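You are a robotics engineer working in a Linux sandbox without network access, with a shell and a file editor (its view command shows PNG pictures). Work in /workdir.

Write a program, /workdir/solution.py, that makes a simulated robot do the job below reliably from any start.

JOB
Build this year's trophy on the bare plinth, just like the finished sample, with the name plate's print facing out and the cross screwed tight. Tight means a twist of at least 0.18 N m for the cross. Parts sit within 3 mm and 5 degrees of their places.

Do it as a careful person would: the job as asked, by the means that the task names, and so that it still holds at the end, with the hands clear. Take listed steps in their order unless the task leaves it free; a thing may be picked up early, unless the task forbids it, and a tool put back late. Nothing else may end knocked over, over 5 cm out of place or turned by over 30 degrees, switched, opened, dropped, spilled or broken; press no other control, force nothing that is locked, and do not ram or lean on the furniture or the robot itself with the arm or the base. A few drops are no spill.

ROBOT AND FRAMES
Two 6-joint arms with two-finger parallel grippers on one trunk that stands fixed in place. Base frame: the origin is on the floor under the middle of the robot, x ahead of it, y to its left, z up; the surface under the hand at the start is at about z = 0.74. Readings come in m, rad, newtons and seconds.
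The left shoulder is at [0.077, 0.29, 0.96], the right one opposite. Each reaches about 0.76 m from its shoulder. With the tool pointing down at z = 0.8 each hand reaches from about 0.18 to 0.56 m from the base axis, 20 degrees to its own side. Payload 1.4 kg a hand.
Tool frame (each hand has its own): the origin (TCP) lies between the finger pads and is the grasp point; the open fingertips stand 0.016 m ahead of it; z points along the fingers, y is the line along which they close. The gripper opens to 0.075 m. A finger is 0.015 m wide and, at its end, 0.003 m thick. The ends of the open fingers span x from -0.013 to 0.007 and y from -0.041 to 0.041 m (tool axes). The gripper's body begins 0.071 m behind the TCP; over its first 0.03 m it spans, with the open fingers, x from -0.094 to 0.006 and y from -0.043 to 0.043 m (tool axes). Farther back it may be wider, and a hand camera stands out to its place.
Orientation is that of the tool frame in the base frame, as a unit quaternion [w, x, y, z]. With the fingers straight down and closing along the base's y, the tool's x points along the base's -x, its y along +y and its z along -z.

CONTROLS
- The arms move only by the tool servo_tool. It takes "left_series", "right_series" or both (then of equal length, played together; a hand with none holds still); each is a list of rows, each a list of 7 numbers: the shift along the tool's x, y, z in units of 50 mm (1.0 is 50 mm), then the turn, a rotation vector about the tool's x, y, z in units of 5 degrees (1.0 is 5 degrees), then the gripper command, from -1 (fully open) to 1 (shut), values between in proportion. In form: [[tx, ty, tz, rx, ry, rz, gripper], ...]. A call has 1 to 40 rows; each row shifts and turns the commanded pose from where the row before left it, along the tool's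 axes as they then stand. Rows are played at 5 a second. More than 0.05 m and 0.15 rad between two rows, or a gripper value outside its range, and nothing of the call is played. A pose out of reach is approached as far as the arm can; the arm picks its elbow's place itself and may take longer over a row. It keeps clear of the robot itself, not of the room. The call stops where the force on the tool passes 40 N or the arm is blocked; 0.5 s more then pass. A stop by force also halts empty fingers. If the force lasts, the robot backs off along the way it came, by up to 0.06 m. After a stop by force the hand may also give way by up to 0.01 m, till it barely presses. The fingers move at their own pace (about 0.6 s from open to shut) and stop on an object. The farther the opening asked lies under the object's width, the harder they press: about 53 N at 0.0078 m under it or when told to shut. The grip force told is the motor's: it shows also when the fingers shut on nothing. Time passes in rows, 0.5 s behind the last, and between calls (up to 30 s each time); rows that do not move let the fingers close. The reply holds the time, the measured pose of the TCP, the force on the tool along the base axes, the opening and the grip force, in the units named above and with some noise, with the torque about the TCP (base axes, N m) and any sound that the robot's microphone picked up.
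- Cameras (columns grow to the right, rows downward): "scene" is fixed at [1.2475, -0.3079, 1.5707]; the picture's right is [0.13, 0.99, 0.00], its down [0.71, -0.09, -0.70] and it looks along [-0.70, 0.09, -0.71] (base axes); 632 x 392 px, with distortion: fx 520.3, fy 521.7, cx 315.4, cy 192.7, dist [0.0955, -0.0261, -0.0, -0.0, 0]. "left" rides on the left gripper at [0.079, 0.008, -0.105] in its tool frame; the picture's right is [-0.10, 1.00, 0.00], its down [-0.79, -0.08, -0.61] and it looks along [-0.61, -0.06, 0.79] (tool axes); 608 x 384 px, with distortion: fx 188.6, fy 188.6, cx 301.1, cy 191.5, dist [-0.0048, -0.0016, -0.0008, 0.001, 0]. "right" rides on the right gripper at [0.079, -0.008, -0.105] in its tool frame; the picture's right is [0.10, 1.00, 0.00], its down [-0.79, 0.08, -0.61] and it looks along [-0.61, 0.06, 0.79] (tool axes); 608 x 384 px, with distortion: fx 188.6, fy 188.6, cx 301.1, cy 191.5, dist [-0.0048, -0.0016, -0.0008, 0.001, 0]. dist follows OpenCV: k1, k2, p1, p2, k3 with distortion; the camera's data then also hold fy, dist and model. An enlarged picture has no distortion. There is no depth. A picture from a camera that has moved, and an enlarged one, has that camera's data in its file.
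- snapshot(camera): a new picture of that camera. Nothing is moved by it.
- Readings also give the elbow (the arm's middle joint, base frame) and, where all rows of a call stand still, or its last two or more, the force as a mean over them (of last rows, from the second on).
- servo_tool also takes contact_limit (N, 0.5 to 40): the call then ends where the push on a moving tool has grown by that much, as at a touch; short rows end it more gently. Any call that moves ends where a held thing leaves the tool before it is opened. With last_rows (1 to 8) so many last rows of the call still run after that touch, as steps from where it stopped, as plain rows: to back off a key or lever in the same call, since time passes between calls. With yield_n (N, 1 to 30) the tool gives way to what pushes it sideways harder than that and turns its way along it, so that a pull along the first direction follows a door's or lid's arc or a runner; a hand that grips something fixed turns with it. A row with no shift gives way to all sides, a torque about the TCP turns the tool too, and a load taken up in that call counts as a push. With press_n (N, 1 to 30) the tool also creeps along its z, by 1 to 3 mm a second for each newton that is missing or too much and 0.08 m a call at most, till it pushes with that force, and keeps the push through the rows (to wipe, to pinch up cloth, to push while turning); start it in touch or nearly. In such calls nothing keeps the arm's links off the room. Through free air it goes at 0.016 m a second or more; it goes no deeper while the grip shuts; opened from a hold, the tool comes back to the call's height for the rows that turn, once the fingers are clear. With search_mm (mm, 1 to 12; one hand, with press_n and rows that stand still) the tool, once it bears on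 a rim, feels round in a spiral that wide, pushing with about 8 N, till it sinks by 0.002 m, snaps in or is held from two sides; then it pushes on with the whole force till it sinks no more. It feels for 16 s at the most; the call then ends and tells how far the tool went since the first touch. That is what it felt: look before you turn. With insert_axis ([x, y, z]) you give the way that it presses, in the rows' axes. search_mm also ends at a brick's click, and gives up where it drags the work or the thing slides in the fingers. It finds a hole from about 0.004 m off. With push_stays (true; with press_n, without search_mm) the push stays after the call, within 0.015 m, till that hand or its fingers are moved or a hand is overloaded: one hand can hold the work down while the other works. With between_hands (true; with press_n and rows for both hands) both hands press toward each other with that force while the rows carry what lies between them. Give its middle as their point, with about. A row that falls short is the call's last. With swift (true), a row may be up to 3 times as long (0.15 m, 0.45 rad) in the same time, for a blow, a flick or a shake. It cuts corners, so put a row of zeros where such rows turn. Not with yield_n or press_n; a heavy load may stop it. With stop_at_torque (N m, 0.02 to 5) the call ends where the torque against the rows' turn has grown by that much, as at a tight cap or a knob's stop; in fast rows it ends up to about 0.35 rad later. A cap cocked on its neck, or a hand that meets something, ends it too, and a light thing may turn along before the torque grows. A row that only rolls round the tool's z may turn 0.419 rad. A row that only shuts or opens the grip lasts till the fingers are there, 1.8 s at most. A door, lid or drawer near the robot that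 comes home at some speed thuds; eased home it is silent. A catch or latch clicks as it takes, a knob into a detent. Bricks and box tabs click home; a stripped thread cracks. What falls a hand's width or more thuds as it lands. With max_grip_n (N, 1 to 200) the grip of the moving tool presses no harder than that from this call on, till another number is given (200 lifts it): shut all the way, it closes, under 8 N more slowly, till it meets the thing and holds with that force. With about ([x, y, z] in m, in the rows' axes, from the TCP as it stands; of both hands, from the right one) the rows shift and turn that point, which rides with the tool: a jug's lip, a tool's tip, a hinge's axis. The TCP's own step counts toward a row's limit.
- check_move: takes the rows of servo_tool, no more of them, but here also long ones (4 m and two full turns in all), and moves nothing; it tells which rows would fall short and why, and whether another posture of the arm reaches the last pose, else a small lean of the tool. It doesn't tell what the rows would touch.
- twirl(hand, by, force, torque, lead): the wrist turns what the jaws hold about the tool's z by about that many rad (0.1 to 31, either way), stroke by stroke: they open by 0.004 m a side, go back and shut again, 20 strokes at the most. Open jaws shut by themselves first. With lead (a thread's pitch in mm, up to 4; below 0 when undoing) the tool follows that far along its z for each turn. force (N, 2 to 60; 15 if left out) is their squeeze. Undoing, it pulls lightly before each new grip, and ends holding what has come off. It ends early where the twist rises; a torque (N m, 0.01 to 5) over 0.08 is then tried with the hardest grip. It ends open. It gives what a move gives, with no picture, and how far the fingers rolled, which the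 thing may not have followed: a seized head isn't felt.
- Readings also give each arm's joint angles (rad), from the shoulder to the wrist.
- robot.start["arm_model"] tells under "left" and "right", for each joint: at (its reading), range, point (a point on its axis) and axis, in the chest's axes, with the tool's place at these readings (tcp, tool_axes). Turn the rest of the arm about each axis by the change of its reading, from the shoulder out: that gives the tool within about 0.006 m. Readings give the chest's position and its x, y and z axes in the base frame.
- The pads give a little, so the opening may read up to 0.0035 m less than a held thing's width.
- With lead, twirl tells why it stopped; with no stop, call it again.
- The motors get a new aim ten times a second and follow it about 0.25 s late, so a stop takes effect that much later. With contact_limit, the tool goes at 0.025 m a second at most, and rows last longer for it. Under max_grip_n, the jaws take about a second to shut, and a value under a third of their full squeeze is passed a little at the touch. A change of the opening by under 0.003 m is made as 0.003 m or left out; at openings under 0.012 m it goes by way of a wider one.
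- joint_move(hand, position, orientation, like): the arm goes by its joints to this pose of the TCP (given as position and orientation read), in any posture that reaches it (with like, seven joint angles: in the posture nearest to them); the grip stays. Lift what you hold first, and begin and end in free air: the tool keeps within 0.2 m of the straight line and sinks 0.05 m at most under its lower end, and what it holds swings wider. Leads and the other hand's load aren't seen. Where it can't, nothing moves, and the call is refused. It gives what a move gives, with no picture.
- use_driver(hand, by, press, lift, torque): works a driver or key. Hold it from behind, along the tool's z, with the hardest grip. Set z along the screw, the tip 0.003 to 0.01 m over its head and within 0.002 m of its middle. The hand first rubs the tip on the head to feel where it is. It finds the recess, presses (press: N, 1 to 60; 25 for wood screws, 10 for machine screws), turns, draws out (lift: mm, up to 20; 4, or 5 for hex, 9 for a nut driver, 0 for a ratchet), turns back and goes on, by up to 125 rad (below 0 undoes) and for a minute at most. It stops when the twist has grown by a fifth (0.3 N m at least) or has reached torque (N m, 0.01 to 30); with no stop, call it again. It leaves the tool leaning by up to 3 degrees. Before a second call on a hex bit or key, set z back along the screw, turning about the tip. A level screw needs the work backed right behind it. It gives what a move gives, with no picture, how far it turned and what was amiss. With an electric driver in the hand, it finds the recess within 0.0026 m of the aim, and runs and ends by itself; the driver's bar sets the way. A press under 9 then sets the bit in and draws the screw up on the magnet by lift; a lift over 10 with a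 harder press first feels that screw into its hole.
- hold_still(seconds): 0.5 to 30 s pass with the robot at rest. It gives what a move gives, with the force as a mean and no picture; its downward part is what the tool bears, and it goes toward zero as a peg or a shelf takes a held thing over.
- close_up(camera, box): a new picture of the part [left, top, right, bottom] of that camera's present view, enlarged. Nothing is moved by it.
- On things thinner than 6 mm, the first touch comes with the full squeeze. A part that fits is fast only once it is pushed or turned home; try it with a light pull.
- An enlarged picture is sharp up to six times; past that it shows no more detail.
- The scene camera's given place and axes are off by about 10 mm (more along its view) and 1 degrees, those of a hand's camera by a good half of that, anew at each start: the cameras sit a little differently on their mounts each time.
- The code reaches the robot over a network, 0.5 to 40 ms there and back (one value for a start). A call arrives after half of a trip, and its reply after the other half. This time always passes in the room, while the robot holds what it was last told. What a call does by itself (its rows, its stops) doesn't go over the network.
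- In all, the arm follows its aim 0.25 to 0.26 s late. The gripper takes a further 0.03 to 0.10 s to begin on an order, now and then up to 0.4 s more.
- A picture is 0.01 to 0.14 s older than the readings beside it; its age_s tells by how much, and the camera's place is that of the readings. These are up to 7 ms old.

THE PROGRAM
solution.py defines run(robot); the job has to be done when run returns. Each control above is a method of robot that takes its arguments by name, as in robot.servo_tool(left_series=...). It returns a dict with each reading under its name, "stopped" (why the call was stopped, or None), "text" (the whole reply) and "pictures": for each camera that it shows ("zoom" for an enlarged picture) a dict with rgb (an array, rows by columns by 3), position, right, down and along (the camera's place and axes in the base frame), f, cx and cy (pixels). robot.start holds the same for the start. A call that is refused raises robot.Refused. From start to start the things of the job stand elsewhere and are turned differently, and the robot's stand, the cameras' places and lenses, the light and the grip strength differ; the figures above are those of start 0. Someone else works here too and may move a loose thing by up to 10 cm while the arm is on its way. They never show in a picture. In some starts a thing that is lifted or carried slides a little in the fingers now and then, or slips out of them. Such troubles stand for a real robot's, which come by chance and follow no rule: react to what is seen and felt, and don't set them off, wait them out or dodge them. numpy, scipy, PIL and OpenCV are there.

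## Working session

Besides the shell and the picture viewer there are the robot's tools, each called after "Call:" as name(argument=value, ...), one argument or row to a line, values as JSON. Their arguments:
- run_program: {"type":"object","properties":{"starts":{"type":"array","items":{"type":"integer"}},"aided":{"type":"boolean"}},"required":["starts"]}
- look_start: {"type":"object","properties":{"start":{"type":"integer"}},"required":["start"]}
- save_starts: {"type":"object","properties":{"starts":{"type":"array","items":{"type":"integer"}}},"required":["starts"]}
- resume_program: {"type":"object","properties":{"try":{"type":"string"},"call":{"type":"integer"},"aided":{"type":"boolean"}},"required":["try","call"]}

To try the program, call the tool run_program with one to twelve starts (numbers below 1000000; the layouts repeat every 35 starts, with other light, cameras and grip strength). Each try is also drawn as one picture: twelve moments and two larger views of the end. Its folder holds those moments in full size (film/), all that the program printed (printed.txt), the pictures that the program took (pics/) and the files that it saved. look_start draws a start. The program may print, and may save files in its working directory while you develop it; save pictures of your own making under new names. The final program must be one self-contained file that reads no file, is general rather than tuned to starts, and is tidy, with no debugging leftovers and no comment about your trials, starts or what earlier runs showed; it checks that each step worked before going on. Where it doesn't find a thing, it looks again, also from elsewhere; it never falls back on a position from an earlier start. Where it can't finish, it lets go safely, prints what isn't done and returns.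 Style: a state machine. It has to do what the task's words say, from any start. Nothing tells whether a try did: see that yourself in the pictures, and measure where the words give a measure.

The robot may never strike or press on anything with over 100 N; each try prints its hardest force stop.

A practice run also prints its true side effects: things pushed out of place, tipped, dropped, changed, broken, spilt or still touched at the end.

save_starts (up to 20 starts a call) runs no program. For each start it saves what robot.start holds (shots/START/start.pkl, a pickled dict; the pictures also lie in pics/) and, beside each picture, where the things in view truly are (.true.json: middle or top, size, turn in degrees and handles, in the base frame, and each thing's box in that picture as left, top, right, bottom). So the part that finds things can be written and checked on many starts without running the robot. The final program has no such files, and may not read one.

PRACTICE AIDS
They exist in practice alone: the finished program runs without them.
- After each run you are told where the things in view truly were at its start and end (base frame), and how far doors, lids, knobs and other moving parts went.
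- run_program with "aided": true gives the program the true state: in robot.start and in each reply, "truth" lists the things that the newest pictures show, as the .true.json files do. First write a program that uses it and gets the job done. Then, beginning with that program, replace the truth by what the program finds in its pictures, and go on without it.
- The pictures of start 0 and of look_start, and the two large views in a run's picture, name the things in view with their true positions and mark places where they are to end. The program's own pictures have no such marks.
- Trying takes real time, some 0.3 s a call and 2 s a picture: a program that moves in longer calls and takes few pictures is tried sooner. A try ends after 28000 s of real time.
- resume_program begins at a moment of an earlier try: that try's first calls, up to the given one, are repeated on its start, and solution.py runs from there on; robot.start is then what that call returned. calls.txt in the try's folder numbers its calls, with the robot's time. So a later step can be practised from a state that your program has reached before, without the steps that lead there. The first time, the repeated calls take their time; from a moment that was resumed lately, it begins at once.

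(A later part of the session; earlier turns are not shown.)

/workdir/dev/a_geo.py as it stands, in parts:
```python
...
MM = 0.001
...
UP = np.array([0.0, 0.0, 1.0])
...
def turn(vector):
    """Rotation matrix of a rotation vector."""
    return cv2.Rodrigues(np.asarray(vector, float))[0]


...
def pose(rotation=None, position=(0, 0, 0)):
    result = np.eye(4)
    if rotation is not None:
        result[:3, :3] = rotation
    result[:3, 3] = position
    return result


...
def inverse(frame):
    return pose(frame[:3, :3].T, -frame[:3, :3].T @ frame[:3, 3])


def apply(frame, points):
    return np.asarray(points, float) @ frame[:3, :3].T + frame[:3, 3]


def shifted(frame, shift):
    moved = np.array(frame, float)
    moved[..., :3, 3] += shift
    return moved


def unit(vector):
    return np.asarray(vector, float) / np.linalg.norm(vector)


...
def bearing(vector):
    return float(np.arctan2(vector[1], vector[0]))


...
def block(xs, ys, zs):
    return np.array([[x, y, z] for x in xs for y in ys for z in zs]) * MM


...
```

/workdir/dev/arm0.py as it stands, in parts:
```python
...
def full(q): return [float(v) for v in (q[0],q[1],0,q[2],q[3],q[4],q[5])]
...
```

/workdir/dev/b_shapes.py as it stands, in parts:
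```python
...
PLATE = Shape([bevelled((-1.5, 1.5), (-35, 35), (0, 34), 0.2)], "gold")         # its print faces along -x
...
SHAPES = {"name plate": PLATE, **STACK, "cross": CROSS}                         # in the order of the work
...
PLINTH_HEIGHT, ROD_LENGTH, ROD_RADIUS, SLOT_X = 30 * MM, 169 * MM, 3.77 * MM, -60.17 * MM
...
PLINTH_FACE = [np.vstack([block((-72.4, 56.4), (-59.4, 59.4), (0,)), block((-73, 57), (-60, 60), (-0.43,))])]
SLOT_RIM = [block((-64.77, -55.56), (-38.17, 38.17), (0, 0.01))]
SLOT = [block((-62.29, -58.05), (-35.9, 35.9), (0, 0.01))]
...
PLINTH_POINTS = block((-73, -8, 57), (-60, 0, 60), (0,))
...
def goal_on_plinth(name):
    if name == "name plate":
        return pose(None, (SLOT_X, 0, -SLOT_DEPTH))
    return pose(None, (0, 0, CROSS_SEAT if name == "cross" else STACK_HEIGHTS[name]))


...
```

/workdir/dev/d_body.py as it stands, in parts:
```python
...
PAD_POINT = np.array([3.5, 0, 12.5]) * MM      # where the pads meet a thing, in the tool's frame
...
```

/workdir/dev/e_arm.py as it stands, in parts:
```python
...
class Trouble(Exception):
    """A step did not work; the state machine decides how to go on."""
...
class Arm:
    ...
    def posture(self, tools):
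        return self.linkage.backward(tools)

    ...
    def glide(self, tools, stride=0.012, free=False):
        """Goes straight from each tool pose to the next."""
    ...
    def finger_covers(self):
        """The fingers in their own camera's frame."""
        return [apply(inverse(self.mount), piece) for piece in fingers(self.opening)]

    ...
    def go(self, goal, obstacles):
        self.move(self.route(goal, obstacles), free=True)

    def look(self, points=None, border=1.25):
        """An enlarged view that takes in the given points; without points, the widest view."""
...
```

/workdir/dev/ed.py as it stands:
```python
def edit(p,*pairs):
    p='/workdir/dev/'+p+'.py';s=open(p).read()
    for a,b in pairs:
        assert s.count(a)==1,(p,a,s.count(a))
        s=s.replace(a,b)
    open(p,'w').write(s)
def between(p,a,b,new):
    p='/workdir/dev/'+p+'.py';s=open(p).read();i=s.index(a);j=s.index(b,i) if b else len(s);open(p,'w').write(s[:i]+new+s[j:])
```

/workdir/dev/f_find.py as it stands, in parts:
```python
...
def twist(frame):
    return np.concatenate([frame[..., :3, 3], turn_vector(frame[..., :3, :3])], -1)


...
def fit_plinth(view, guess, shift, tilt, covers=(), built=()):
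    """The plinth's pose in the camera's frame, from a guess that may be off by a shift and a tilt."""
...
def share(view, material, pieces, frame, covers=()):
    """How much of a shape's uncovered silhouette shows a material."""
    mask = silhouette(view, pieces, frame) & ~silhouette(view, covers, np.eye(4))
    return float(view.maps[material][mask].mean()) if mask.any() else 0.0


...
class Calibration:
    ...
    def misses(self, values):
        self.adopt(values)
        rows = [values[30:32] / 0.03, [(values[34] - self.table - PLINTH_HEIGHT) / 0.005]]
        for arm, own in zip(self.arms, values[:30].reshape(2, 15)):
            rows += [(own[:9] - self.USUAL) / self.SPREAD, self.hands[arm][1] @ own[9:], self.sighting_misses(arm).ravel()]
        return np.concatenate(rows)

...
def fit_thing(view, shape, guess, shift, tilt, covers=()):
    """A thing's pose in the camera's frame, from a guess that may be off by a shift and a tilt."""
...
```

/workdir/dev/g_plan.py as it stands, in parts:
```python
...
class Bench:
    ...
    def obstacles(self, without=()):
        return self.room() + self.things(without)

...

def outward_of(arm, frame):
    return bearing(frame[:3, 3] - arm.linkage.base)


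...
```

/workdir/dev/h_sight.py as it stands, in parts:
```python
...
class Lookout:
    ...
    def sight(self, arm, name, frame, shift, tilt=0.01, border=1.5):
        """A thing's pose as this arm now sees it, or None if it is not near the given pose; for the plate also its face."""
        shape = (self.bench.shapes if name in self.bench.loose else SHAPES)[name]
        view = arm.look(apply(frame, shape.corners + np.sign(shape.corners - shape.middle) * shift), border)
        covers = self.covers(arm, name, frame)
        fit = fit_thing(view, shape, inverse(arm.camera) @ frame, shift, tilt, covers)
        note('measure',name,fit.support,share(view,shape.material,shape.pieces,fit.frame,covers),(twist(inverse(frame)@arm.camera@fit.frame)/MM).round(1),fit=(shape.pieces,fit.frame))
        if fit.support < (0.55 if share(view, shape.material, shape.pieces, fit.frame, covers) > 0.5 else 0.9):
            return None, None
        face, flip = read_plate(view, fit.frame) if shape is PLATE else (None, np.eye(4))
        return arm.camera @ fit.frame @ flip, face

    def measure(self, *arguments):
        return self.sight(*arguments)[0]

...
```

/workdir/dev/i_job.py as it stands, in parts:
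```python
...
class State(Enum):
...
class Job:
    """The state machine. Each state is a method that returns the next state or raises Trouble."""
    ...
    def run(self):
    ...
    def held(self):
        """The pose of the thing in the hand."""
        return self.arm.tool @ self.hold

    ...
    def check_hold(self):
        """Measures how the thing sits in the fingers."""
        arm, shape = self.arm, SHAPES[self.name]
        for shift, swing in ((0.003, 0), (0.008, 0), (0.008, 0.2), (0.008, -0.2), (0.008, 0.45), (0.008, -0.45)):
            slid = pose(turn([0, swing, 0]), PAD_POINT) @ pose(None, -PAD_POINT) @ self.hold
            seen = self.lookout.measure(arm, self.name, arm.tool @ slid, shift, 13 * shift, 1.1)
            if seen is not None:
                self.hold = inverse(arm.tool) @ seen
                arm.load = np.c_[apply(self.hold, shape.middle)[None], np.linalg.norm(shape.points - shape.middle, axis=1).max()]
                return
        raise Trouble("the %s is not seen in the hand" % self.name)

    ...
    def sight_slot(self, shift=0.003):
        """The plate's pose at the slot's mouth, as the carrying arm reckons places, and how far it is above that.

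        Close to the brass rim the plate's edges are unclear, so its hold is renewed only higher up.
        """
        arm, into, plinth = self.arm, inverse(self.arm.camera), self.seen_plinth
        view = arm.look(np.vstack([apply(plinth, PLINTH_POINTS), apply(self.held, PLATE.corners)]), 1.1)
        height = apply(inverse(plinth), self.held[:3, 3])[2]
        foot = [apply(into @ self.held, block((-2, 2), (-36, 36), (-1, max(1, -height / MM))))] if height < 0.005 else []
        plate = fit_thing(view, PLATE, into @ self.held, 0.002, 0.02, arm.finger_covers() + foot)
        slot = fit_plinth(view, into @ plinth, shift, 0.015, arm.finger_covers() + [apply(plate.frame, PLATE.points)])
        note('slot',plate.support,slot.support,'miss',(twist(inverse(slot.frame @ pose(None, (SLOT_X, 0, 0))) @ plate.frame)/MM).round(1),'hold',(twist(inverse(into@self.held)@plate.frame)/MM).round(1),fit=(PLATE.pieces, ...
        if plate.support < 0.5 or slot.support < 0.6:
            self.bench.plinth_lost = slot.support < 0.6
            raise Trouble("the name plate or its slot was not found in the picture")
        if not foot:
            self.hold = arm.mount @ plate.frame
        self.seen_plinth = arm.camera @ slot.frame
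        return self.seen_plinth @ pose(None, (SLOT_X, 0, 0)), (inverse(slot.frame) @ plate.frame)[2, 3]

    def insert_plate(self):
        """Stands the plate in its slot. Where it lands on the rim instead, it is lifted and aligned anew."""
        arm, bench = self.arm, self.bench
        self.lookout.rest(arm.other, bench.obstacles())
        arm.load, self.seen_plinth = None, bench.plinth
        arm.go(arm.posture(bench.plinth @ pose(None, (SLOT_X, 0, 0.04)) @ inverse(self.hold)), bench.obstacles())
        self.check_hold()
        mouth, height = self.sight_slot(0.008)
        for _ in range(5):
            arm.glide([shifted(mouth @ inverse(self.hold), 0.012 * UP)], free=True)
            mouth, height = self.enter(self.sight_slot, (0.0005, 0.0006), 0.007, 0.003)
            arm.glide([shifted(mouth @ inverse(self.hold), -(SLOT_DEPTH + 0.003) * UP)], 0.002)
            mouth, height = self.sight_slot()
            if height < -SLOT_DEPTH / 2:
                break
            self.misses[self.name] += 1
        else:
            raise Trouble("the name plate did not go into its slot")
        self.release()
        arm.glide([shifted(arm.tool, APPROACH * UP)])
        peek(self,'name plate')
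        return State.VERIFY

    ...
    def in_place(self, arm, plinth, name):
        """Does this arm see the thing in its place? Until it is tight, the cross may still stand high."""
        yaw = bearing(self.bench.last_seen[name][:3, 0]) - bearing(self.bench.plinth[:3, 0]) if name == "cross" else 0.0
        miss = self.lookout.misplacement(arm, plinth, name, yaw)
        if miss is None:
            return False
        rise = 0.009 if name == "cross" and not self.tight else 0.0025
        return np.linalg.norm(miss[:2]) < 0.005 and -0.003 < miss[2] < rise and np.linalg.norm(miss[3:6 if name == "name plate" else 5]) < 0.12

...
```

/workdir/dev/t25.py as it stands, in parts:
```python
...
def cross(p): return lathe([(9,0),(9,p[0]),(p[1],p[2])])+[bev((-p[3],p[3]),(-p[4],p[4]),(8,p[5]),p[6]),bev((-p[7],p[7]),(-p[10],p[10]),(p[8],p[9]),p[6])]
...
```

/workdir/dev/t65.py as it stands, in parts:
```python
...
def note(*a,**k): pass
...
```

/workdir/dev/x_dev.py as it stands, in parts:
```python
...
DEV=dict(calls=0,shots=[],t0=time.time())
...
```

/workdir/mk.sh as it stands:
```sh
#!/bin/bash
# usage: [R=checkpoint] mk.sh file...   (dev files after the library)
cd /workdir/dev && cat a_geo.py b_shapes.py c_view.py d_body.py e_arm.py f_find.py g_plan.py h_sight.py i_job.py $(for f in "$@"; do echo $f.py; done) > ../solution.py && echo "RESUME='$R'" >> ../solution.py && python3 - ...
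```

```bash
cd /workdir && grep -n "SLOT\|^PLATE\|^HOLDER\|PAD_POINT =" dev/b_shapes.py && cat dev/ed.py && cat dev/e_arm.py
```

```text
53:PLATE = Shape([bevelled((-1.5, 1.5), (-35, 35), (0, 34), 0.2)], "gold")         # its print faces along -x
54:PLATE_TOP = bevelled((-1.5, 1.5), (-35, 35), (9, 34), 0.2)                      # what a slot leaves in view
56:HOLDER = block((-18, 18), (-45, 45), (-3, 9))
61:PLINTH_HEIGHT, ROD_LENGTH, ROD_RADIUS, SLOT_X = 30 * MM, 169 * MM, 3.77 * MM, -60.17 * MM
64:SLOT_RIM = [block((-64.77, -55.56), (-38.17, 38.17), (0, 0.01))]
65:SLOT = [block((-62.29, -58.05), (-35.9, 35.9), (0, 0.01))]
70:SLOT_DEPTH = 9 * MM
78:        return pose(None, (SLOT_X, 0, -SLOT_DEPTH))
def edit(p,*pairs):
    p='/workdir/dev/'+p+'.py';s=open(p).read()
    for a,b in pairs:
        assert s.count(a)==1,(p,a,s.count(a))
        s=s.replace(a,b)
    open(p,'w').write(s)
def between(p,a,b,new):
    p='/workdir/dev/'+p+'.py';s=open(p).read();i=s.index(a);j=s.index(b,i) if b else len(s);open(p,'w').write(s[:i]+new+s[j:])

# ---------------------------------------------------------------- one arm

SHELF = prism(0.045, 0, 0.85, 0.255, 0.86)      # the robot's own, on which both arms stand
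OWN_BODY = [SHELF, prism(-0.01, 0, 2.0, radius=0.04),
            prism(0.06, 0.3, 1.0, radius=0.05), prism(0.06, -0.3, 1.0, radius=0.05)]
ARMS_DISAGREE = 0.015       # how far the two arms' notions of one place may differ
DEAD_BAND = np.array([5, 5, 14, 15, 11, 11]) * 0.001        # how far each motor trails its aim, by friction
LOADED_BAND = np.array([0, 1.9, 0, 0, 0, 0]) * 0.001        # more of that for each N m on the shoulder
SAG = np.array([0, 0, -6, 1, 0, 0]) * 0.001                 # how far the aim has to lead against gravity
PLAY = np.array([3.3, 1.5, 0.6, 0.4, 2.3, 1.2]) * 0.001     # how far each link trails its motor
STIFFNESS = np.array([80.0, 80, 80, 10, 10, 10])            # N m for each radian between aim and motor
SCATTER = np.array([1.5, 2.5, 2, 2, 1.2, 1.5]) * 0.001      # how unsure the size of a small step is
JOINT_SETS = np.arange(1, 64)[:, None] >> np.arange(6) & 1


class Trouble(Exception):
    """A step did not work; the state machine decides how to go on."""


def camera_pose(picture):
    axes = np.c_[picture["right"], picture["down"], picture["along"]]
    return pose(Rotation.from_matrix(axes).as_matrix(), picture["position"])


def gauge_of(tolerances, yaw=0.02, way=UP):
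    """Turns a miss in place and turn into multiples of its tolerances; sideways misses count from a line that way."""
    gauge = np.eye(6)
    gauge[:2, 2] = -way[:2] / way[2]
    return gauge / np.r_[tolerances, 0.02, 0.02, yaw][:, None]


def unhidden(eyes, points, centres, radii):
    """For each eye and its point: does the sight line pass clear of the spheres?"""
    lines = points - eyes
    lengths = np.sum(lines ** 2, 1)[:, None]
    along = lines @ centres.T - np.sum(lines * eyes, 1)[:, None]
    away = np.sum(centres ** 2, 1) - 2 * eyes @ centres.T + np.sum(eyes ** 2, 1)[:, None]
    shares = np.clip(along / lengths, 0, 1)
    return np.all(away - 2 * shares * along + shares ** 2 * lengths > (radii + 0.004) ** 2, axis=1)


def unblocked(eyes, points, obstacles, margin=0.0):
    """For each eye and its point: does the sight line pass clear of the obstacles?"""
    shares = np.linspace(0.03, 0.9, 30)[:, None, None] ** 1.5
    return distances(obstacles, points + shares * (eyes - points)).min(0) > margin


class Arm:
    """Moves one arm through postures and takes pictures with its camera.

    Postures are true joint angles; motors and aim are angles as the robot reads and commands them.
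    """

    def __init__(self, robot, side):
        start = robot.start
        self.robot, self.side = robot, side
        self.linkage, self.as_read = (Linkage(start["arm_model"][side], np.array(start["chest position"])) for _ in range(2))
        self.offsets = np.zeros(6)      # true angles less read angles, without load
        self.flex = np.zeros(6)         # more of that for each N m on a joint
        self.links = np.array(start[side + "_joint angles"])[MOVING]
        self.read(start)
        self.aim = self.motors.copy()
        self.grip = -1.0
        self.weight = 0.0               # of what it holds
        self.load = self.other = None
        picture = start["pictures"][side]
        self.lens = picture["f"], np.array([picture["cx"], picture["cy"]]), np.array(picture["rgb"].shape[1::-1])
        self.mount = inverse(self.as_read.forward(self.motors)) @ camera_pose(picture)
        self.table_colour = None

    def read(self, reply):
        """Takes in a reply. The finely read TCP sharpens the coarsely read joint angles."""
        motors = np.array(reply[self.side + "_joint angles"])[MOVING]
        slopes = self.as_read.jacobian(motors)[:3]
        miss = reply[self.side + "_position"] - self.as_read.forward(motors)[:3, 3]
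        self.motors = motors + slopes.T @ np.linalg.solve(slopes @ slopes.T + 0.01 * np.eye(3), miss)
        self.links = np.clip(self.links, self.motors - PLAY, self.motors + PLAY)
        self.opening = reply[self.side + "_gripper_width"]
        self.force = np.array(reply[self.side + "_contact_force"])
        self.twist = reply[self.side + "_ft_torque"][2]
        self.reply = reply

    def bent(self, links):
        """The true posture for the links' read angles."""
        return links + self.offsets + self.flex * self.linkage.weight_torques(links + self.offsets)

    @property
    def joints(self):
        return self.bent(self.links)

    @property
    def tool(self):
        return self.linkage.forward(self.joints)

    @property
    def camera(self):
        return self.tool @ self.mount

    def sag(self, postures):
        """How far the aim has to lead against gravity."""
        return SAG - self.linkage.weight_torques(postures, self.weight) / STIFFNESS

    def band(self, postures):
        """How far the aim has to lead against friction and play."""
        return DEAD_BAND + PLAY + LOADED_BAND * np.abs(self.linkage.weight_torques(postures))

    @property
    def easy_aim(self):
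        """The aim under which no joint creeps on."""
        return self.links + self.sag(self.joints)

    def posture(self, tools):
        return self.linkage.backward(tools)

    def play(self, aims, **options):
        """Plays one row for each aim, more for a long step. Returns why the robot stopped short, or None."""
        chain = [self.aim]
        for aim in aims:
            step = inverse(self.as_read.forward(chain[-1])) @ self.as_read.forward(aim)
            count = 1 + int(max(np.linalg.norm(step[:3, 3]) / 0.047, np.linalg.norm(turn_vector(step[:3, :3])) / 0.143))
            chain += list(np.linspace(chain[-1], aim, count + 1)[1:])
        for first in range(0, len(chain) - 1, 40):
            tools = self.as_read.forward(chain[first:first + 41])
            steps = [inverse(a) @ b for a, b in zip(tools, tools[1:])]
            rows = [[*(step[:3, 3] / 0.05), *(turn_vector(step[:3, :3]) / (5 * DEG)), self.grip] for step in steps]
            reply = self.robot.servo_tool(**{self.side + "_series": np.array(rows).tolist()}, **options)
            self.read(reply)
            self.aim = chain[first + len(rows)]
            if reply["stopped"] or "commanded pose is now" in reply["text"]:
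                self.aim = self.motors.copy()
                return reply["stopped"] or "short"
        return None

    def ease(self):
        """Sets the aim outright to where the arm is, which rows alone cannot do. For free air only."""
        aim = self.easy_aim
        tool = self.as_read.forward(aim)
        try:
            self.read(self.robot.joint_move(
                hand=self.side, position=tool[:3, 3].tolist(), like=self.reply[self.side + "_joint angles"],
                orientation=np.roll(Rotation.from_matrix(tool[:3, :3]).as_quat(), 1).tolist()))
            self.aim = aim
        except self.robot.Refused:
            self.play([aim])

    def paced(self, corners, stride):
        """Postures along a chain of postures, at most a stride apart, starting and ending gently."""
        fine = np.vstack([np.linspace(a, b, 12, endpoint=False) for a, b in zip(corners, corners[1:])] + [corners[-1]])
        tools = self.linkage.forward(fine)
        shifts = np.linalg.norm(np.diff(tools[:, :3, 3], axis=0), axis=1)
        turns = np.linalg.norm(np.diff(tools[:, :3, :3], axis=0), axis=(1, 2)) / np.sqrt(2)
        cost = np.r_[0, np.cumsum(np.max([shifts / stride, turns / min(0.12, 5 * stride),
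                                          np.abs(np.diff(fine, axis=0)).max(1) / 0.16], 0) + 1e-9)]
        count = int(np.ceil(cost[-1]))
        weights = np.ones(count) if count < 4 else np.r_[0.3, 0.7, np.ones(count - 1), 0.6, 0.3, 0.1]
        marks = np.cumsum(weights) / weights.sum() * cost[-1]
        return np.stack([np.interp(marks, cost, fine[:, k]) for k in range(6)], 1)

    def follow(self, postures, stride):
        """Goes through the postures, each motor's aim leading by its friction."""
        if np.any(self.linkage.slack(np.array(postures)) < -0.02):
            raise Trouble("the %s arm cannot reach that far" % self.side)
        start = self.joints
        path = self.paced(np.vstack([start, postures]), stride)
        bending = self.flex * (self.linkage.weight_torques(path) - self.linkage.weight_torques(start))
        reached, ways, aims = self.links, np.zeros(6), []
        for links, band, sag in zip(self.links + path - start - bending, self.band(path), self.sag(path)):
            moves = np.abs(links - reached) > 0.001
            ways = np.where(moves, np.sign(links - reached), ways)
            reached = np.where(moves, links, reached)
            aims.append(reached + ways * band + sag)
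        self.links = np.where(ways, reached - ways, self.links)
        stopped = self.play(aims)
        if stopped:
            raise Trouble("the %s arm was stopped (%s)" % (self.side, stopped))

    def move(self, postures, stride=0.028, free=False):
        """Follows the postures and ends with the aims at ease, so that no joint creeps on."""
        self.follow(postures, stride)
        if free:
            self.ease()
        else:
            self.play([self.easy_aim])

    def press(self, point, force):
        """Pushes with a point of the hand by aiming beyond it, as far as the joints give under that force."""
        give = self.linkage.jacobian(self.joints, apply(self.tool, point))[:3].T @ force / STIFFNESS
        for share in (1.0, 0.8, 0.6):
            aim = self.easy_aim + share * give
            if not self.play([*np.linspace(self.aim, aim, 8)[1:], aim, aim]):
                return
        raise Trouble("the %s hand cannot keep up its push" % self.side)

    def glide(self, tools, stride=0.012, free=False):
        """Goes straight from each tool pose to the next."""
        postures = []
        for start, end in zip([self.tool] + tools, tools):
            swing = turn_vector(start[:3, :3].T @ end[:3, :3])
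            postures += [self.posture(pose(start[:3, :3] @ turn(share * swing), start[:3, 3] + share * (end - start)[:3, 3]))
                         for share in np.linspace(0.2, 1, 5)]
        self.move(postures, stride, free=free)

    def lower(self, tool, depth, obstacles):
        """Goes straight down from a tool pose, by a depth or as far as there is room."""
        postures = self.posture(np.array([shifted(tool, -each * UP) for each in np.arange(0, max(depth, MM), 0.002)]))
        free = (self.linkage.slack(postures) > 0.03) & (self.clearance(postures, obstacles) > 0.002)
        count = int(np.argmin(np.r_[free, False]))
        if count:
            note('lower',2*count,'of',depth/MM)
            self.move(postures[:count], 0.006)

    def shoulder_lift(self, joints, point):
        """The turn of the shoulder alone, the arm's one exact move, for each metre that a point of the hand is to rise."""
        return np.eye(6)[1] / self.linkage.jacobian(joints, point)[2, 1]

    def sink(self, point, depth):
        self.move(self.joints - depth * self.shoulder_lift(self.joints, point), 0.003)

    def settle(self, goal, gauge, point):
        """Nudges single joints until a point of the hand and the hand's turn are within tolerance of the goal.

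        The gauge turns a miss into multiples of its tolerance. The aim of a joint that sticks leads more each time.
        """
        ways, leads = np.zeros(6), np.zeros(6)
        for count in range(25):
            tool, joints = self.tool, self.joints
            miss = gauge @ np.r_[apply(goal, point) - apply(tool, point), turn_vector(goal[:3, :3] @ tool[:3, :3].T)]
            if np.linalg.norm(miss[:3]) < 1 and np.linalg.norm(miss[3:]) < 1.5:
                return count
            slopes = gauge @ self.linkage.jacobian(joints, apply(tool, point))
            steps = np.array([np.linalg.lstsq(slopes * used, miss, rcond=None)[0] * used for used in JOINT_SETS])
            step = steps[np.argmin(np.sum((miss - steps @ slopes.T) ** 2, 1) + JOINT_SETS @ np.sum((slopes * SCATTER) ** 2, 0))]
            leads = np.where(np.sign(step) * ways > 0, leads + 0.0025, 0.0)
            ways, target = np.sign(step), self.easy_aim + step
            if leads.max() > 0.025 or self.linkage.slack(joints + step) < -0.02:
                raise Trouble("the %s hand is held back by something" % self.side)
            aim = target + ways * (self.band(joints) + leads)
            before=self.motors,self.links
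            self.play([*np.linspace(self.aim, aim, 2 + int(np.abs(step).max() / 0.012))[1:], aim, target])
            DEV.setdefault('nudges',[]).append((self.side,count,miss,step,leads,aim,*before,self.motors,self.links,self.band(joints),self.sag(joints),joints,self.weight))
        return -1

    def set_opening(self, opening, **options):
        self.grip = float(np.clip(1 - 2 * opening / WIDEST, -1, 1))
        self.play([self.aim] * 3, **options)

    def spheres(self, postures, opening=None):
        """The spheres that fill the arm as it is, or with an empty hand of the given opening."""
        return arm_spheres(self.linkage, postures, *((self.opening, self.load) if opening is None else (opening,)))

    def clearance(self, postures, obstacles, opening=None, alone=False):
        """Least distance of arm, hand and load to the obstacles and (unless alone) the other arm, for each posture."""
        centres, radii = self.spheres(postures, opening)
        others = OWN_BODY[:2] + [min(OWN_BODY[2:], key=lambda body: body[1] * self.linkage.base[1])]
        gaps = distances(list(obstacles) + others, centres) - radii
        gaps[:, :-7] = np.minimum(gaps[:, :-7], distances(OWN_BODY[2:], centres[:, :-7]) - radii[:-7])
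        if alone:
            return gaps.min(1)
        return np.minimum(gaps.min(1), self.apart(postures, self.other, [self.other.joints], opening))

    def apart(self, postures, other, other_postures, opening=None):
        """For each posture: the least distance to the other arm in any of its postures."""
        centres, radii = self.spheres(postures, opening)
        theirs, their_radii = other.spheres(other_postures)
        gaps = np.full(centres.shape[:2], np.inf)
        for radius in np.unique(their_radii):
            balls = theirs[:, their_radii == radius].reshape(-1, 3)
            gaps = np.minimum(gaps, cdist(centres.reshape(-1, 3), balls).min(1).reshape(gaps.shape) - radius)
        return (gaps - radii).min(1) - ARMS_DISAGREE

    def finger_covers(self):
        """The fingers in their own camera's frame."""
        return [apply(inverse(self.mount), piece) for piece in fingers(self.opening)]

    def sees(self, postures, points, obstacles=(), opening=None, alone=False):
        """For each posture and point: is the point in the picture, hidden by no part of the robot and no obstacle?"""
        cameras = self.linkage.forward(np.atleast_2d(postures)) @ self.mount
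        eyes, points = np.broadcast_arrays(cameras[:, None, :3, 3], points)
        local = (points - eyes) @ cameras[:, :3, :3]
        focal, centre, size = self.lens
        pixels = local[..., :2] / np.maximum(local[..., 2:], 0.01) * focal + centre
        seen = np.all((pixels > 10) & (pixels < size - 10), axis=2)
        shares = (SHELF[2] - points[..., 2:]) / np.maximum(eyes[..., 2:] - points[..., 2:], 1e-6)
        seen &= (shares[..., 0] < 0) | (shares[..., 0] > 1) | (distances([SHELF], points + shares * (eyes - points)) > 0.004)
        spheres = hand_spheres(self.opening if opening is None else opening)[:-7]
        seen[seen] = unhidden(0 * local[seen], local[seen], apply(inverse(self.mount), spheres[:, :3]), spheres[:, 3])
        if not alone:
            centres, radii = self.other.spheres(self.other.joints, self.other.opening)
            seen[seen] = unhidden(eyes[seen], points[seen], centres[0], radii)
        if len(obstacles):
            seen[seen] = unblocked(eyes[seen], points[seen], obstacles)
        return seen

    def route(self, goal, obstacles, margin=0.03):
        """Postures that lead to the goal well clear of the obstacles; the margin is less only near both ends."""
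        start = self.joints
        ends = self.linkage.forward(np.array([start, goal]))[:, :3, 3]
        at_ends = self.clearance([start, goal], obstacles)
        if not at_ends[1] > 0:
            raise Trouble("the %s arm has no room where it is to go" % self.side)

        def passable(a, b):
            line = np.linspace(a, b, 3 + int(np.abs(a - b).max() / 0.04))
            away = np.linalg.norm(self.linkage.forward(line)[:, None, :3, 3] - ends, axis=2)
            needed = np.minimum(margin, (at_ends - 0.003 + 0.15 * away).min(1))
            return np.all(self.clearance(line, obstacles) > needed)

        def raised(joints, by):
            return np.maximum(joints - [0, by, 0, 0, 0, 0], self.linkage.limits[:, 0] + 0.05)

        def lifted(joints, by):
            above = self.linkage.backward(shifted(self.linkage.forward(joints), by * UP))
            return above if self.linkage.slack(above) > 0.03 else raised(joints, 2 * by)

        if passable(start, goal):
            return [goal]
        exits, entries = ([end] + [lifted(end, by) for by in (0.06, 0.13, 0.22)] + [raised(end, by) for by in (0.5, 0.8)]
                          for end in (start, goal))
        random = np.random.default_rng(0)
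        for attempt in range(12):
            exits = [q for q in exits if self.linkage.slack(q) > 0.02 and passable(start, q)] + [start]
            entries = [q for q in entries if self.linkage.slack(q) > 0.02 and passable(q, goal)] + [goal]
            pairs = sorted(((a, b) for a in exits for b in entries),
                           key=lambda pair: np.linalg.norm(np.diff([start, *pair, goal], axis=0), axis=1).sum())
            for a, b in pairs[:60]:
                if passable(a, b):
                    return [a, b, goal]
            exits, entries = ([raised(end, 0.4) + random.normal(0, 0.3, 6) for _ in range(10)] for end in (start, goal))
        raise Trouble("no clear way for the %s arm" % self.side)

    def go(self, goal, obstacles):
        self.move(self.route(goal, obstacles), free=True)

    def look(self, points=None, border=1.25):
        """An enlarged view that takes in the given points; without points, the widest view."""
        local = block((-900, 900), (-900, 900), (100,)) if points is None else apply(inverse(self.camera), points)
        box = zoom_box(self.lens, local, border)
        picture = self.robot.close_up(camera=self.side, box=box)["pictures"]["zoom"]
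        view = View(picture, self.camera, self.table_colour)
        self.table_colour = view.table_colour
        note(shot=(self,picture))
        return view


def zoom_box(lens, points, border):
    focal, centre, size = lens
    pixels = np.atleast_2d(points)[:, :2] / np.maximum(np.atleast_2d(points)[:, 2:], 0.01) * focal + centre
    low, high = np.clip(pixels.min(0), 0, size), np.clip(pixels.max(0), 0, size)
    half = size / 2 * np.clip(border * np.max((high - low) / size), 1 / 6, 0.98)
    middle = np.clip((low + high) / 2, half, size - half)
    return np.r_[middle - half, middle + half].tolist()
```

```bash
cd /workdir && cat dev/ck.py && cat > /tmp/e.py <<'EOF'
import sys; sys.path.insert(0,'/workdir/dev')
from ed import *
edit('g_plan',('''def outward_of(arm, frame):''','''def pivoted(hold, turning):
    """A hold after its thing has turned about the pads."""
    return pose(turn(turning), PAD_POINT) @ pose(None, -PAD_POINT) @ hold


def outward_of(arm, frame):'''))
edit('i_job',('''    @property
    def hopeless(self):''','''    @property
    def by_faces(self):
        """Is the name plate pinched by its faces? The pads then keep it square, and their camera sees it edge-on."""
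        return self.name == "name plate" and self.width < 0.006

    @property
    def hopeless(self):'''),
('''        arm, shape = self.arm, SHAPES[self.name]
        for shift, swing in ((0.003, 0), (0.008, 0), (0.008, 0.2), (0.008, -0.2), (0.008, 0.45), (0.008, -0.45)):
            slid = pose(turn([0, swing, 0]), PAD_POINT) @ pose(None, -PAD_POINT) @ self.hold
            seen = self.lookout.measure(arm, self.name, arm.tool @ slid, shift, 13 * shift, 1.1)
''','''        arm, shape, hold, tilts = self.arm, SHAPES[self.name], self.hold, np.full(3, 13.0)
        if arm.opening < 0.5 * self.width:
            raise Trouble("the %s has left the hand" % self.name)
        if self.by_faces:
            hold, tilts = pivoted(hold, np.cross(hold[:3, 0], [0, np.sign(hold[1, 0]), 0])), tilts * (1, 0.08, 0.3)
        for shift, swing in ((0.003, 0), (0.008, 0), (0.008, 0.2), (0.008, -0.2), (0.008, 0.45), (0.008, -0.45)):
            seen = self.lookout.measure(arm, self.name, arm.tool @ pivoted(hold, (0, swing, 0)), shift, tilts * shift, 1.1)
'''))
between('i_job','''        Close to the brass rim the plate's edges are unclear''','''    def insert_plate(self):''','''        Close to the brass rim the plate's edges are unclear, so its hold is renewed only higher up, and never edge-on.
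        """
        arm, into, plinth = self.arm, inverse(self.arm.camera), self.seen_plinth
        view = arm.look(np.vstack([apply(plinth, PLINTH_POINTS), apply(self.held, PLATE.corners)]), 1.1)
        plate, height = into @ self.held, apply(inverse(plinth), self.held[:3, 3])[2]
        if not self.by_faces:
            foot = [apply(plate, block((-2, 2), (-36, 36), (-1, max(1, -height / MM))))] if height < 0.005 else []
            fit = fit_thing(view, PLATE, plate, 0.002, 0.02, arm.finger_covers() + foot)
            note('plate',fit.support,'hold',(twist(inverse(plate)@fit.frame)/MM).round(1))
            if fit.support < 0.5:
                raise Trouble("the name plate was not found in the picture")
            plate, self.hold = fit.frame, self.hold if foot else arm.mount @ fit.frame
        slot = fit_plinth(view, into @ plinth, shift, 0.015, arm.finger_covers() + [apply(plate, PLATE.points)])
        note('slot',slot.support,'miss',(twist(inverse(slot.frame @ pose(None, (SLOT_X, 0, 0))) @ plate)/MM).round(1),fit=(PLATE.pieces,plate),f2=(PLINTH_FACE,slot.frame),f3=(SLOT_RIM,slot.frame),f4=(SLOT,slot.frame))
        self.bench.plinth_lost = slot.support < 0.6
        if self.bench.plinth_lost:
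            raise Trouble("the slot was not found in the picture")
        self.seen_plinth = arm.camera @ slot.frame
        return self.seen_plinth @ pose(None, (SLOT_X, 0, 0)), (inverse(slot.frame) @ plate)[2, 3]

''')
edit('i_job',('''        arm.load, self.seen_plinth = None, bench.plinth
        arm.go(arm.posture(bench.plinth @ pose(None, (SLOT_X, 0, 0.04)) @ inverse(self.hold)), bench.obstacles())
        self.check_hold()
        mouth, height = self.sight_slot(0.008)
        for _ in range(5):
            arm.glide([shifted(mouth @ inverse(self.hold), 0.012 * UP)], free=True)
''','''        arm.load, self.seen_plinth = None, bench.plinth
        arm.go(arm.posture(bench.plinth @ pose(None, (SLOT_X, 0, 0.04)) @ inverse(self.hold)), bench.obstacles())
        for _ in range(4):
            self.check_hold()
            mouth, height = self.sight_slot(0.008)
            arm.glide([shifted(mouth @ inverse(self.hold), 0.012 * UP)], free=True)
'''),
('''            self.misses[self.name] += 1
        else:
            raise Trouble("the name plate did not go into its slot")''','''            self.misses[self.name] += 1
            arm.glide([shifted(arm.tool, 0.04 * UP)], free=True)
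        else:
            raise Trouble("the name plate did not go into its slot")'''),
('''        yaw = bearing(self.bench.last_seen[name][:3, 0]) - bearing(self.bench.plinth[:3, 0]) if name == "cross" else 0.0
''','''        if name == "name plate" and unit(inverse(plinth @ goal_on_plinth(name))[:3, 3])[0] > -0.2:
            return False
        yaw = bearing(self.bench.last_seen[name][:3, 0]) - bearing(self.bench.plinth[:3, 0]) if name == "cross" else 0.0
'''),
('''"""Does this arm see the thing in its place? Until it is tight, the cross may still stand high."""''',
'''"""Does this arm see the thing in its place? The plate counts only from the front; the cross may stand high until tight."""'''))
edit('h_sight',('''        if fit.support < (0.55 if share(view, shape.material, shape.pieces, fit.frame, covers) > 0.5 else 0.9):
''','''        coloured = share(view, shape.material, shape.pieces, fit.frame, covers) > (0.3 if shape is PLATE else 0.5)
        if fit.support < (0.55 if coloured else 0.9):
'''))
EOF
python3 /tmp/e.py && ./mk.sh x_truth x_dev e28 && ls runs/047_start36/ | grep ck_ | tr '\n' ' '; ls runs/047_start34 | grep ck_| tr '\n' ' '
```

```text
import sys,glob,time
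sys.path[:0]=['/workdir','/workdir/dev']
for f in 'a_geo b_shapes c_view d_body e_arm f_find g_plan h_sight i_job x_truth x_dev'.split(): exec(compile(open('/workdir/dev/%s.py'%f).read(),f,'exec'),globals())
def ck(run,call):
    return restore(sorted(glob.glob('/workdir/runs/%s/ck_%04d*'%(run,call)),key=os.path.getmtime)[-1],None)
def shots(run):
    S=pickle.load(open('/workdir/runs/%s/shots.pkl'%run,'rb'));return S
def view_of(s):
    return View(dict(s['pic'],rgb=cv2.imdecode(s['jpg'],1)),s['camera'],s['colour'])
ck_0125_ROUTE_name_plate.pkl ck_0131_RECOVER_name_plate.pkl ck_0139_CHOOSE_name_plate.pkl ck_0148_READ_PLATE_name_plate.pkl ck_0156_PICK_name_plate.pkl ck_0171_ROUTE_name_plate.pkl ck_0172_SET_DOWN_name_plate.pkl ck_0186_CHOOSE_name_plate.pkl ck_0199_READ_PLATE_name_plate.pkl ck_0205_PICK_name_plate.pkl ck_0220_ROUTE_name_plate.pkl ck_0221_INSERT_PLATE_name_plate.pkl ck_0236_RECOVER_name_plate.pkl ck_0242_ROUTE_name_plate.pkl ck_0243_INSERT_PLATE_name_plate.pkl ck_0288_RECOVER_name_plate.pkl ck_0294_SET_DOWN_name_plate.pkl ck_0309_CHOOSE_name_plate.pkl ck_0309_READ_PLATE_name_plate.pkl ck_0314_PICK_name_plate.pkl ck_0330_ROUTE_name_plate.pkl ck_0331_INSERT_PLATE_name_plate.pkl ck_0359_RECOVER_name_plate.pkl ck_0365_ROUTE_name_plate.pkl ck_0366_INSERT_PLATE_name_plate.pkl ck_0441_RECOVER_name_plate.pkl ck_0447_ROUTE_name_plate.pkl ck_0448_INSERT_PLATE_name_plate.pkl ck_0483_RECOVER_name_plate.pkl ck_0489_ROUTE_name_plate.pkl ck_0490_INSERT_PLATE_name_plate.pkl ck_0539_VERIFY_name_plate.pkl ck_0541_CHOOSE_name_plate.pkl ck_0120_ROUTE_name_plate.pkl ck_0126_RECOVER_name_plate.pkl ck_0134_CHOOSE_name_plate.pkl ck_0140_READ_PLATE_name_plate.pkl ck_0148_PICK_name_plate.pkl ck_0168_RECOVER_name_plate.pkl ck_0173_CHOOSE_name_plate.pkl ck_0173_READ_PLATE_name_plate.pkl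 ck_0183_PICK_name_plate.pkl ck_0199_ROUTE_name_plate.pkl ck_0200_SET_DOWN_name_plate.pkl ck_0213_CHOOSE_name_plate.pkl ck_0213_READ_PLATE_name_plate.pkl ck_0221_RECOVER_name_plate.pkl ck_0228_CHOOSE_name_plate.pkl ck_0234_READ_PLATE_name_plate.pkl ck_0242_PICK_name_plate.pkl ck_0256_ROUTE_name_plate.pkl ck_0257_SET_DOWN_name_plate.pkl ck_0274_CHOOSE_name_plate.pkl ck_0281_READ_PLATE_name_plate.pkl ck_0291_PICK_name_plate.pkl ck_0306_ROUTE_name_plate.pkl ck_0307_INSERT_PLATE_name_plate.pkl ck_0311_RECOVER_name_plate.pkl ck_0321_ROUTE_name_plate.pkl ck_0325_INSERT_PLATE_name_plate.pkl ck_0356_RECOVER_name_plate.pkl ck_0362_ROUTE_name_plate.pkl ck_0363_INSERT_PLATE_name_plate.pkl ck_0370_RECOVER_name_plate.pkl ck_0374_ROUTE_name_plate.pkl ck_0375_INSERT_PLATE_name_plate.pkl ck_0391_RECOVER_name_plate.pkl 
```

```bash
cd /workdir && cat > dev/e29.py <<'EOF'
STOP_AFTER=6
def peek(J,n): pass
_choose=Job.choose
Job.choose=lambda J: State.DONE if 'name plate' in J.bench.built else _choose(J)
def main(robot):
    J=Job(robot);J.run();print('picks',J.picks['name plate'],'misses',J.misses['name plate'],'calls',DEV['calls'],J.bench.built,'width %.4f'%J.width)
EOF
./mk.sh x_truth x_dev e29
```

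```text
(no output)
```

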